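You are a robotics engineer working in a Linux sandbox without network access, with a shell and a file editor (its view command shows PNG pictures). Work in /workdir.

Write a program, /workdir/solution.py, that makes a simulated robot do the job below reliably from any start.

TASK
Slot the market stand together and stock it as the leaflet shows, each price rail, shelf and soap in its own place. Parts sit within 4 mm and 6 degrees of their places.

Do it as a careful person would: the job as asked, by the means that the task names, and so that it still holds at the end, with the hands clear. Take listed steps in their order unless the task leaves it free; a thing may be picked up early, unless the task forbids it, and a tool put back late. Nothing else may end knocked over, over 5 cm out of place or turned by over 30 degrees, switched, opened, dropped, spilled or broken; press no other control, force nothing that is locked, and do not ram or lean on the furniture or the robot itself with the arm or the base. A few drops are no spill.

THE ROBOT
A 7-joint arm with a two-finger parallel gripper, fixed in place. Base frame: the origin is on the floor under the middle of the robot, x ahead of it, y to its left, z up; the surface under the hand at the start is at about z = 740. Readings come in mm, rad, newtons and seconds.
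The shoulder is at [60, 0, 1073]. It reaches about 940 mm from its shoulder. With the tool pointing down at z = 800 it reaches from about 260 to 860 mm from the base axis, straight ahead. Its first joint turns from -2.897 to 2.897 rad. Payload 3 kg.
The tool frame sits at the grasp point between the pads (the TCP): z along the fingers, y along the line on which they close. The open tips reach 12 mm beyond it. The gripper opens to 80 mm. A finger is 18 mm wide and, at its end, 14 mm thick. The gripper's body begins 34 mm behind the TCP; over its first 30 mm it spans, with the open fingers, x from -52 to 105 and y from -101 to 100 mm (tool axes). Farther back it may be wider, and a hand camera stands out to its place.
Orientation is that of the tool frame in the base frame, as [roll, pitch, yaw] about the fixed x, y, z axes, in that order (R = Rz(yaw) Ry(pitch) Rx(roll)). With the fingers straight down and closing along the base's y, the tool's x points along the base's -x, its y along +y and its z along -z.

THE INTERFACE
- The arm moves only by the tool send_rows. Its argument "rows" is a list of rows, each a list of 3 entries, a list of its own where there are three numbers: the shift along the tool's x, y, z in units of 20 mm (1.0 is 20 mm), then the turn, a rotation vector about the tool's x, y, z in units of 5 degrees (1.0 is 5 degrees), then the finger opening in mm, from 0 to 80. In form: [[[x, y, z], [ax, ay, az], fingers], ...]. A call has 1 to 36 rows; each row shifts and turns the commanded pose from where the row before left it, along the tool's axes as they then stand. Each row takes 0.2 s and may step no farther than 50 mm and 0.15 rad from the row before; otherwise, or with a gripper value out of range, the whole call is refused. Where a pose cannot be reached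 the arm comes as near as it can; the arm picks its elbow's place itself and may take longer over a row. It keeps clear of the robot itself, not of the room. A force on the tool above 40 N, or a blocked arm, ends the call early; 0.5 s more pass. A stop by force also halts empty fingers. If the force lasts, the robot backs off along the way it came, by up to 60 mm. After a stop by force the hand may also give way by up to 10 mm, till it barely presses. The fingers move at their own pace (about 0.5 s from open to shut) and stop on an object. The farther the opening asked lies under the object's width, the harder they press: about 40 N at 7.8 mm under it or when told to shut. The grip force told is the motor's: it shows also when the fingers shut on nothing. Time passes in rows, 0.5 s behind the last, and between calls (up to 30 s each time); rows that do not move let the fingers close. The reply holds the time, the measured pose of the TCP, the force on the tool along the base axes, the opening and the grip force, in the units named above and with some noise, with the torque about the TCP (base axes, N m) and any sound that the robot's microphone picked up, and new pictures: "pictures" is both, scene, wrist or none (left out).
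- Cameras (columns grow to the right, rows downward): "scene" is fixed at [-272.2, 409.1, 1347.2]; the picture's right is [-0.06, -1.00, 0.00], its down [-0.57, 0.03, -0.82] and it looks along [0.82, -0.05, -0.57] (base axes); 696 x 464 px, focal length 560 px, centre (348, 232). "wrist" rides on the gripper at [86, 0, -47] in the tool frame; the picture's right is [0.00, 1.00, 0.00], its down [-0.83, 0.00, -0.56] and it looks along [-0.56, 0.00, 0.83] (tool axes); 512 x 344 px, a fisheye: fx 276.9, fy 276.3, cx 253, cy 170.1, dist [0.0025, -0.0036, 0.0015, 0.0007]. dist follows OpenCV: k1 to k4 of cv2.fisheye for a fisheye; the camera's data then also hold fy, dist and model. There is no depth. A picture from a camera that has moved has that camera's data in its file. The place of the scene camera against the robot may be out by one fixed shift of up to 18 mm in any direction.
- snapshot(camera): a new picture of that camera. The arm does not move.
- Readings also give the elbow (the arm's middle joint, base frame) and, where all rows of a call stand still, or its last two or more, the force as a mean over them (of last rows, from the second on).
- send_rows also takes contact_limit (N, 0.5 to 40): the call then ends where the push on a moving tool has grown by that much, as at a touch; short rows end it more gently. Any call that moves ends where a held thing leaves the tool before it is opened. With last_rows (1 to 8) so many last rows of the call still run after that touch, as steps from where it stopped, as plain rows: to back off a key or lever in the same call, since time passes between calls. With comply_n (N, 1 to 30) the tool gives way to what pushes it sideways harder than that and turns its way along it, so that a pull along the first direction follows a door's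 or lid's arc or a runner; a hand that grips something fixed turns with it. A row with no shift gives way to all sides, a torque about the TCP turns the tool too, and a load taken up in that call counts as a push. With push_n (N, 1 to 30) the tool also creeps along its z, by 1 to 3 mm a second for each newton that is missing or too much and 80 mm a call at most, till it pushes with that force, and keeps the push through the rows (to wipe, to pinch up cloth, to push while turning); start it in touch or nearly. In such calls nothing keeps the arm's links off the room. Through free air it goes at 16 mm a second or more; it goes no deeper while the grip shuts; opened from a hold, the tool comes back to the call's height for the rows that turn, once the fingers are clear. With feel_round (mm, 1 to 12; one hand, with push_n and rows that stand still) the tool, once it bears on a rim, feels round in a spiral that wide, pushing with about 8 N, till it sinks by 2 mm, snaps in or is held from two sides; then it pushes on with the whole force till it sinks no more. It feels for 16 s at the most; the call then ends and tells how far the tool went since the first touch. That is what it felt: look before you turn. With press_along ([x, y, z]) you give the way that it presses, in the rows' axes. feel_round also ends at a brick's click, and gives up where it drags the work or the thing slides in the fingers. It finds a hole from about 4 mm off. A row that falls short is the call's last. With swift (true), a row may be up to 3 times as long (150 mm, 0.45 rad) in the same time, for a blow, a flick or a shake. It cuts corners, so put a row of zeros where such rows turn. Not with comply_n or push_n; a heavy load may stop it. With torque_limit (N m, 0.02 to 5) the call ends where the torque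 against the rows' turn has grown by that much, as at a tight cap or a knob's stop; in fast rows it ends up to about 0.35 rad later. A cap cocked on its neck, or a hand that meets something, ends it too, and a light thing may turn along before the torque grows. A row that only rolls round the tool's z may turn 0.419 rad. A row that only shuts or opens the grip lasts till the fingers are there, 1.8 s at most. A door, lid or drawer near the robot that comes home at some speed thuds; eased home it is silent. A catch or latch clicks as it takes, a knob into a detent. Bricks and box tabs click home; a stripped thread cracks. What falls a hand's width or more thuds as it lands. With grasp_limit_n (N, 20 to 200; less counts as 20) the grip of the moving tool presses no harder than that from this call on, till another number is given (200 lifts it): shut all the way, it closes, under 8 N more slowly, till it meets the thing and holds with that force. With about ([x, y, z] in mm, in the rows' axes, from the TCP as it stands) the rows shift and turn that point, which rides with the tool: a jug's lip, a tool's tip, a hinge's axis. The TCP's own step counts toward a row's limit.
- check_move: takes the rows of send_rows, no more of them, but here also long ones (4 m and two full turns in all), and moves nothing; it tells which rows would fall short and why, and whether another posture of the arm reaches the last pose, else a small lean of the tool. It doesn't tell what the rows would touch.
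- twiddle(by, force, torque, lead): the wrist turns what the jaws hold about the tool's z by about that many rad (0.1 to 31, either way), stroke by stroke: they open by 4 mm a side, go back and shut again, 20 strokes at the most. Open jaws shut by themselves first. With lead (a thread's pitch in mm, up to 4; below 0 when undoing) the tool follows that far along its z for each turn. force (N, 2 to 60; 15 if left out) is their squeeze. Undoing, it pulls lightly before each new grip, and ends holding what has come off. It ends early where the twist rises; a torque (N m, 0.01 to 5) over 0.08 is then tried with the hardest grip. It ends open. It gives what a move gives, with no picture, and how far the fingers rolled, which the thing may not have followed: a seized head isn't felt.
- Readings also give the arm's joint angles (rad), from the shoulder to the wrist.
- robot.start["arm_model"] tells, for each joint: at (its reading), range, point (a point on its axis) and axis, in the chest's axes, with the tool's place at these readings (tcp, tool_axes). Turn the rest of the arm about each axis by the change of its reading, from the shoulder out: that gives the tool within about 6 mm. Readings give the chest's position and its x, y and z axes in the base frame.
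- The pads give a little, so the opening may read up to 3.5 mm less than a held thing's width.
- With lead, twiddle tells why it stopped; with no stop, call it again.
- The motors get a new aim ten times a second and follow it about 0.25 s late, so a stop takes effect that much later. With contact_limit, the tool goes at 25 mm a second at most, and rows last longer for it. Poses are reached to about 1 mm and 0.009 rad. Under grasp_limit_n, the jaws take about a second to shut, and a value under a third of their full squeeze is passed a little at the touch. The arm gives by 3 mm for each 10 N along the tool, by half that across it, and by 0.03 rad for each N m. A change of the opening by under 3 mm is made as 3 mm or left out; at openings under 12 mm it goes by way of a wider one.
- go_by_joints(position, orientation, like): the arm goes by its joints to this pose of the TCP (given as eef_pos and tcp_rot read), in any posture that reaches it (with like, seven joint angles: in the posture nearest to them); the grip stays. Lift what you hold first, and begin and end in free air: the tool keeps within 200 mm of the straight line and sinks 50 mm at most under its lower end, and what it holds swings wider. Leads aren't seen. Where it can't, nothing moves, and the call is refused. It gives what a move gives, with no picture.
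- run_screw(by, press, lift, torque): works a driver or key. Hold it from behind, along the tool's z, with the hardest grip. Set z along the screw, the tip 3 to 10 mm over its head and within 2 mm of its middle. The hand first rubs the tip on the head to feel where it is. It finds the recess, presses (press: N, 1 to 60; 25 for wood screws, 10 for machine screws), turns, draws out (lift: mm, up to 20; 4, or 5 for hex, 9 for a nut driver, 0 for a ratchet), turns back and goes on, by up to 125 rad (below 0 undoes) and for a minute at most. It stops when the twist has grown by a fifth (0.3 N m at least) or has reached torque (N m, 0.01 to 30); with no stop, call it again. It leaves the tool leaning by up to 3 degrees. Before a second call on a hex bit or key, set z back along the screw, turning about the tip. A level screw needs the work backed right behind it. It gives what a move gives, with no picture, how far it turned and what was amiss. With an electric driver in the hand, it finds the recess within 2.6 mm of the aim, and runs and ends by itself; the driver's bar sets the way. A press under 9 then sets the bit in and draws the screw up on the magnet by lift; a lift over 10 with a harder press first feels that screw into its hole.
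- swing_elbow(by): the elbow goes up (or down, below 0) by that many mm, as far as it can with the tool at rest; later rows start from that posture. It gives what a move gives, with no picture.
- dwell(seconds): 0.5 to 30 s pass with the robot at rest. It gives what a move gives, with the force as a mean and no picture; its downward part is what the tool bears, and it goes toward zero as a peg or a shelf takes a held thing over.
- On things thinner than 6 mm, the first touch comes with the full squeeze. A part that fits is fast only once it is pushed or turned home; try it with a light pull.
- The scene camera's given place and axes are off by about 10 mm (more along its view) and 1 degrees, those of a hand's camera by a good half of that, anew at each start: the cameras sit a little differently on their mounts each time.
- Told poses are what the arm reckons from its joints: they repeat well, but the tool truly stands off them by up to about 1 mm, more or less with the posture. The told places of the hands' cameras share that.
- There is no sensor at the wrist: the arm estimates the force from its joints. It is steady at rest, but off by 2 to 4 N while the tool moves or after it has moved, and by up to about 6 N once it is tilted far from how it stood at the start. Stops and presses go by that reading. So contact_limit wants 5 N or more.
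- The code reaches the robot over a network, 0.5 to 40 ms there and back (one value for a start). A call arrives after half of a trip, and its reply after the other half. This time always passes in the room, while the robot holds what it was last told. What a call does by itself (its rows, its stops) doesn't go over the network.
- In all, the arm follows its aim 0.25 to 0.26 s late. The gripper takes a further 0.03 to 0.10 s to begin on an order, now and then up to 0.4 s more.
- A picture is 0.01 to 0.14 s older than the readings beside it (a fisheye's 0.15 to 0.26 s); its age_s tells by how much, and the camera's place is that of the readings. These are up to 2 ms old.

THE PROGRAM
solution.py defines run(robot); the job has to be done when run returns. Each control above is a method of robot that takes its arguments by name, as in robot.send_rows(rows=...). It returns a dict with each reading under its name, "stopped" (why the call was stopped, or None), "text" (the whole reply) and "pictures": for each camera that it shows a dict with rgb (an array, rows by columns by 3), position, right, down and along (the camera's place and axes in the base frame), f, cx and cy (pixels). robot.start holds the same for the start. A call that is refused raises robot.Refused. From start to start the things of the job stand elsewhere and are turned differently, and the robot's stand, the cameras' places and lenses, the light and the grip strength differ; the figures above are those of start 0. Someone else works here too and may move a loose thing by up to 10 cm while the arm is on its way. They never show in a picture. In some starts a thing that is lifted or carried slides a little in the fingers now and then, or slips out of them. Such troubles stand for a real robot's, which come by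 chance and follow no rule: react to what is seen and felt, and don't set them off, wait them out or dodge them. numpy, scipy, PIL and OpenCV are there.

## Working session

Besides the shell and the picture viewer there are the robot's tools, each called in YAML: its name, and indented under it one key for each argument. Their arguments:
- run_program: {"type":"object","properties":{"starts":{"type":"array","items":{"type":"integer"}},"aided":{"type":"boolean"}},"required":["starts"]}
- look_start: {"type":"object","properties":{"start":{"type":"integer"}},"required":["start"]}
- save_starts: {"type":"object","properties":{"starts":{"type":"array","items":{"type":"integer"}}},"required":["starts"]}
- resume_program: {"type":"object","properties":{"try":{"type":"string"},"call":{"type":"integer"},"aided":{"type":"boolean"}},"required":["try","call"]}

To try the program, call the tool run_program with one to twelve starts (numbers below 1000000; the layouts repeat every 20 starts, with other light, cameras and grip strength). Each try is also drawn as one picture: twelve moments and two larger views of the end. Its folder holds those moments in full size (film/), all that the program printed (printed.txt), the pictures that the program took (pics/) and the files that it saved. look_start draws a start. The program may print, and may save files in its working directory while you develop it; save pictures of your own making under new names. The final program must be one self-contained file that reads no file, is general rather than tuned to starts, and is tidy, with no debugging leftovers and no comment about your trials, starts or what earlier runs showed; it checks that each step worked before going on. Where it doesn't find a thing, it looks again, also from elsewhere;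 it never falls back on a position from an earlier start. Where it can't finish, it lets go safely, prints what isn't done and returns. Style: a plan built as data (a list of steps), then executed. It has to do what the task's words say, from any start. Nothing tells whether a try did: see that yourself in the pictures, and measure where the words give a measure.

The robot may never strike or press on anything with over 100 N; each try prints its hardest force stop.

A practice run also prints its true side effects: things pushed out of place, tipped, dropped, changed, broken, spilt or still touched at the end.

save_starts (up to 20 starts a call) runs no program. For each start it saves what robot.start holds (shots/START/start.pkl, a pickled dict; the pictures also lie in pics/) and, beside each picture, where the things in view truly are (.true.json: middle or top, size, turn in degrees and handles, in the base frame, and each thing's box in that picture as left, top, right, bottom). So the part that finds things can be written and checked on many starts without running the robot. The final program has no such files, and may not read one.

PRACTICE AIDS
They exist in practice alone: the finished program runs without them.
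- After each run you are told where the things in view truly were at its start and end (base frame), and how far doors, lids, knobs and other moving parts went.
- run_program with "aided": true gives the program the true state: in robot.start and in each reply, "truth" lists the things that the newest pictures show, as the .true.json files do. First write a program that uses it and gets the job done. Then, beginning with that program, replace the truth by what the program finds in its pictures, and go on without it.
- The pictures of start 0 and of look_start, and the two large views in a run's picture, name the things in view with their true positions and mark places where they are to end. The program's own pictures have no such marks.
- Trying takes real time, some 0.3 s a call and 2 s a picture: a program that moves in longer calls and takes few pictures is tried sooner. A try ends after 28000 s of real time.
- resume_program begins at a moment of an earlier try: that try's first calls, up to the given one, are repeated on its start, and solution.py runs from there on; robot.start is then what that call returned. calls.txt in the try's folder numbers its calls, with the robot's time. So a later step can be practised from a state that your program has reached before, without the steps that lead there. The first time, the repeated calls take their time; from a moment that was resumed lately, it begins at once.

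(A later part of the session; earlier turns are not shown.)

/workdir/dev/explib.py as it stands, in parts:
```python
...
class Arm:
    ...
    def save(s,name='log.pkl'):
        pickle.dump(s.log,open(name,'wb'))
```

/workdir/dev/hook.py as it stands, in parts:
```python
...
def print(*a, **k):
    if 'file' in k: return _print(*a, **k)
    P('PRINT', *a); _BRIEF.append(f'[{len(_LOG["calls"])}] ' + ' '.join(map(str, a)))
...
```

View /workdir/runs/044_start141/film.png

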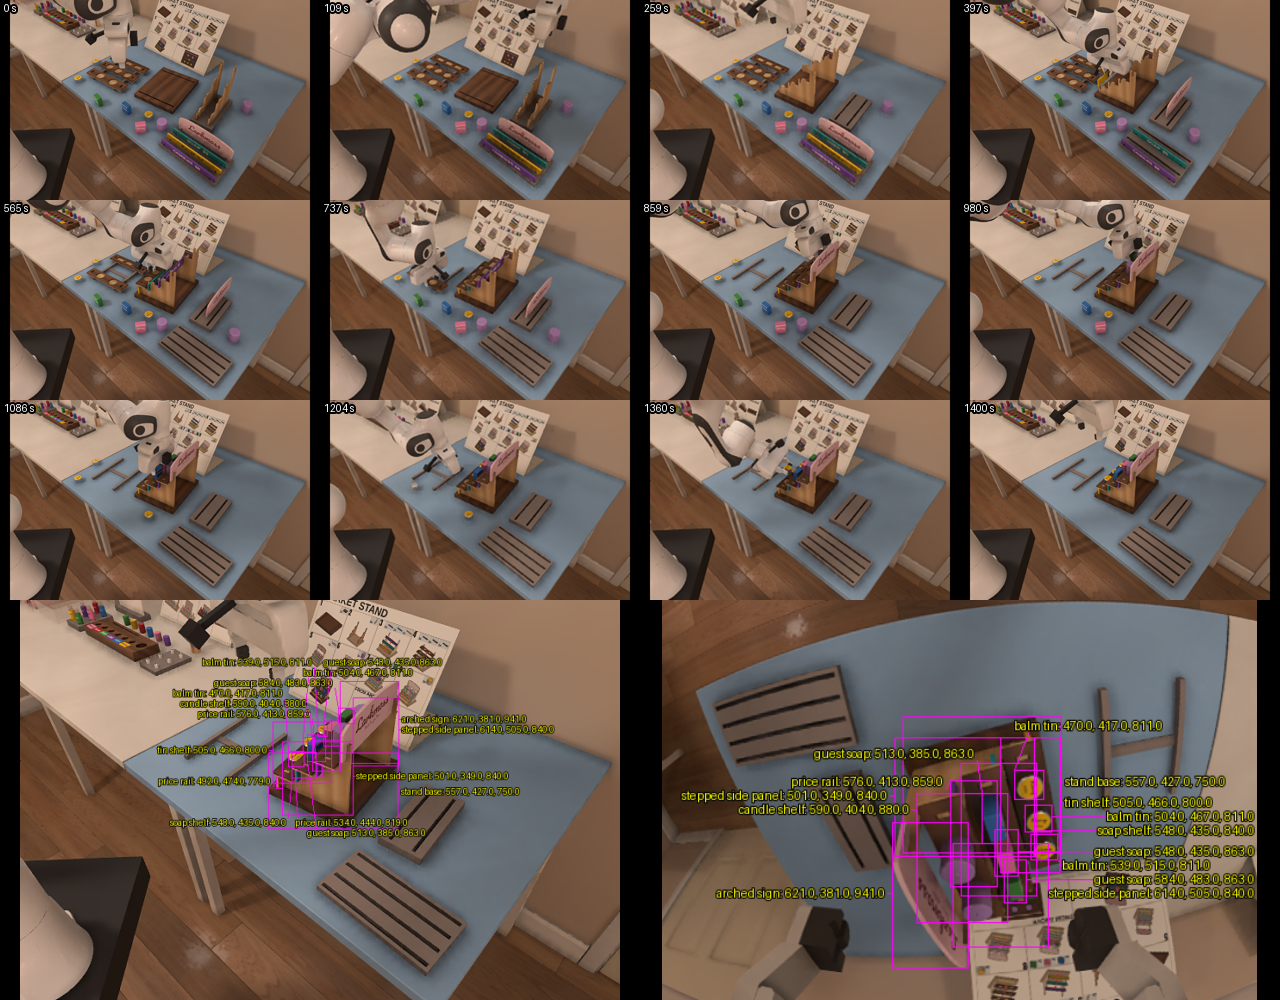

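```bash
cd /workdir; cat > dev/t92.py <<'E'
import numpy as np,glob
from PIL import Image,ImageDraw
R={135:"602 462 -46|p 669 393 840 -46,p 535 530 840 -46,r 544 405 779 -46,r 581 441 819 -46,r 618 477 859 -46,g 658 515 941 134,h 554 416 800 -46,h 592 452 840 -46,h 630 488 880 -46,t 512 459 811,s 552 495 863 -46,t 596 372 811,s 592 453 863 134,t 553 416 811,s 634 408 863 134",
136:"698 332 -46|p 632 401 840 -46,p 764 262 840 -46,r 640 276 779 -46,r 677 312 819 134,r 715 348 859 -46,g 754 386 941 -46,h 651 286 800 -46,h 689 322 840 -46,h 726 359 880 -46,t 693 242 811,s 647 366 863 134,t 651 285 811,s 688 323 863 134,t 610 329 811,s 730 278 863 -46",
137:"440 544 -129|p 501 618 840 51,p 379 470 840 51,r 502 492 779 -130,r 462 526 819 -130,r 422 559 859 -129,g 380 594 941 -129,h 491 503 800 51,h 449 536 840 51,h 410 569 880 -129,t 453 456 811,s 411 490 863 50,t 491 502 811,s 449 536 863 -129,t 530 549 811,s 487 582 863 50",
138:"756 -134 2|p 852 -131 840 -178,p 660 -137 840 -178,r 757 -157 859 -178,g 758 -212 941 2,h 754 -69 800 -178,h 756 -121 840 -178,h 757 -173 880 -178,t 754 -67 811,s 816 -120 863 -178,t 813 -66 811,s 755 -120 863 -178,t 693 -70 811,s 696 -124 863 2,c 799 -172 902,c 716 -175 902",
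139:"536 521 -41|p 462 583 840 -41,p 609 458 840 -41,r 483 459 779 -41,r 517 499 819 -40,r 551 538 859 -41,g 586 580 941 140,h 493 471 800 -40,h 527 511 840 -40,h 561 550 880 -40,t 539 432 811,s 482 551 863 -40,t 446 509 811,s 527 511 863 140,t 491 471 811,s 574 472 863 139",
140:"603 391 -45|p 536 460 840 -45,p 671 323 840 -45,r 546 334 779 135,r 583 371 819 -45,r 620 407 859 -45,g 659 447 941 -45,h 557 346 800 -45,h 595 383 840 -45,h 632 419 880 -45,t 556 345 811,s 553 426 863 -45,t 514 388 811,s 595 383 863 135,t 599 302 811,s 637 341 863 135",
141:"557 427 -126|p 501 349 840 -126,p 614 505 840 -126,r 492 474 779 54,r 534 444 819 -126,r 576 413 859 -126,g 621 381 941 -126,h 505 466 800 -126,h 548 435 840 -126,h 590 404 880 -126,t 470 417 811,s 584 483 863 54,t 504 467 811,s 548 435 863 54,t 539 515 811,s 513 385 863 -126",
142:"468 477 -44|p 536 410 840 -44,p 399 544 840 -44,r 411 419 779 -44,r 447 456 819 -44,r 484 493 859 -44,g 522 532 941 -44,h 422 430 800 -44,h 459 467 840 -44,h 495 504 880 -44,t 379 471 811,s 416 509 863 -44,t 465 387 811,s 458 468 863 -44,t 421 429 811,s 501 425 863 -44",
143:"501 486 41|p 573 549 840 41,p 428 424 840 41,r 553 425 779 -139,r 519 464 819 -139,r 485 503 859 -139,g 449 545 941 -139,h 544 437 800 -139,h 509 477 840 41,h 475 516 880 -139,t 543 436 811,s 462 438 863 41,t 499 397 811,s 508 477 863 -139,t 590 475 811,s 554 517 863 41",
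144:"463 393 -45|p 531 325 840 -45,p 395 460 840 -45,r 406 335 779 -45,r 443 372 819 -45,r 480 409 859 -45,g 518 448 941 -45,h 417 346 800 -45,h 454 384 840 -45,h 491 420 880 -45,t 374 388 811,s 411 427 863 135,t 416 345 811,s 455 384 863 -45,t 459 304 811,s 497 341 863 -45"}
N={'p':[(x,0,840.5) for x in(-96,96)],'r':[(0,-81,779),(0,-29,819),(0,23,859)],'g':[(0,78,940)],'h':[(0,-65,800.5),(0,-13,840.5),(0,39,880.5)],'t':[(x,-65,811.4) for x in(-60,0,60)],'s':[(x,-13,863.4) for x in(-60,0,60)],'c':[(x,39,902) for x in(-42,42)]}
for s,t in R.items():
    b,ps=t.split('|'); bx,by,ba=map(float,b.split()); ps=[p.split() for p in ps.split(',')]
    a=np.radians(next(float(p[4]) for p in ps if p[0]=='p')); M=np.array([[np.cos(a),np.sin(a)],[-np.sin(a),np.cos(a)]])
    d=[min(np.linalg.norm(np.r_[M@(np.array(p[1:3],float)-(bx,by)),float(p[3])]-n) for n in N[p[0]]) for p in ps]
    w=[abs((float(p[4])-ba+90)%180-90) for p in ps if len(p)>4]
    print(s,len(ps),'worst mm',round(max(d),1),'worst deg',max(w))
W=Image.new('RGB',(4*512,3*344))
for i,s in enumerate(R):
    f=sorted(glob.glob(f'runs/044_start{s}/pics/*wrist*.png')+glob.glob(f'runs/044_start{s}/pics/*wrist*.jpg'))[-1]
    im=Image.open(f).convert('RGB').crop((106,50,406,252)).resize((512,344),Image.LANCZOS); ImageDraw.Draw(im).text((4,4),str(s),fill='yellow',font_size=22); W.paste(im,(i%4*512,i//4*344))
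W.save('v/ends.png')
E
python dev/t92.py; grep -n -i "start [0-9]\|trial\|debug\|TODO\|open(\|pickle\|truth" solution.py | head
```

```text
135 15 worst mm 2.4 worst deg 0.0
136 15 worst mm 1.9 worst deg 0.0
137 15 worst mm 1.9 worst deg 1.0
138 15 worst mm 2.1 worst deg 0.0
139 15 worst mm 3.1 worst deg 1.0
140 15 worst mm 2.4 worst deg 0.0
141 15 worst mm 2.3 worst deg 0.0
142 15 worst mm 2.3 worst deg 0.0
143 15 worst mm 2.6 worst deg 0.0
144 15 worst mm 2.3 worst deg 0.0
```

View /workdir/v/ends.png

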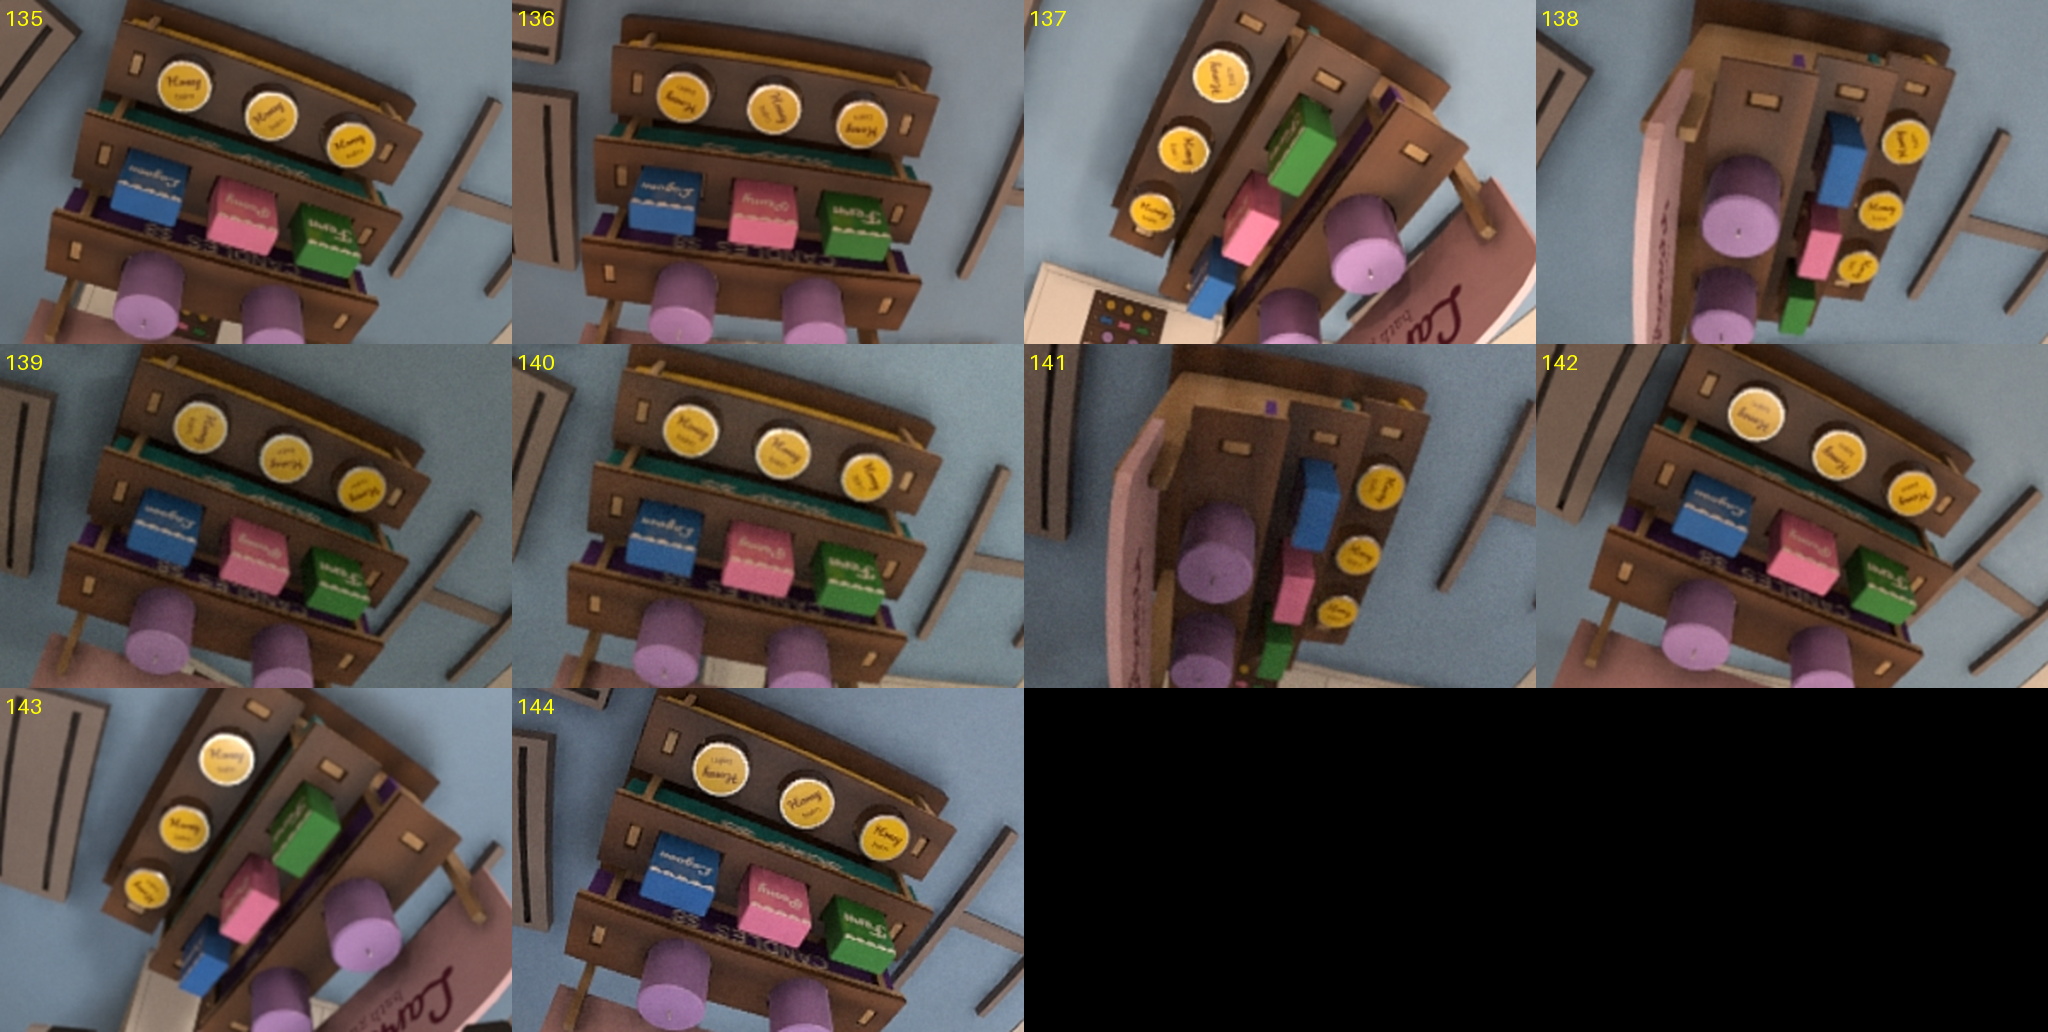

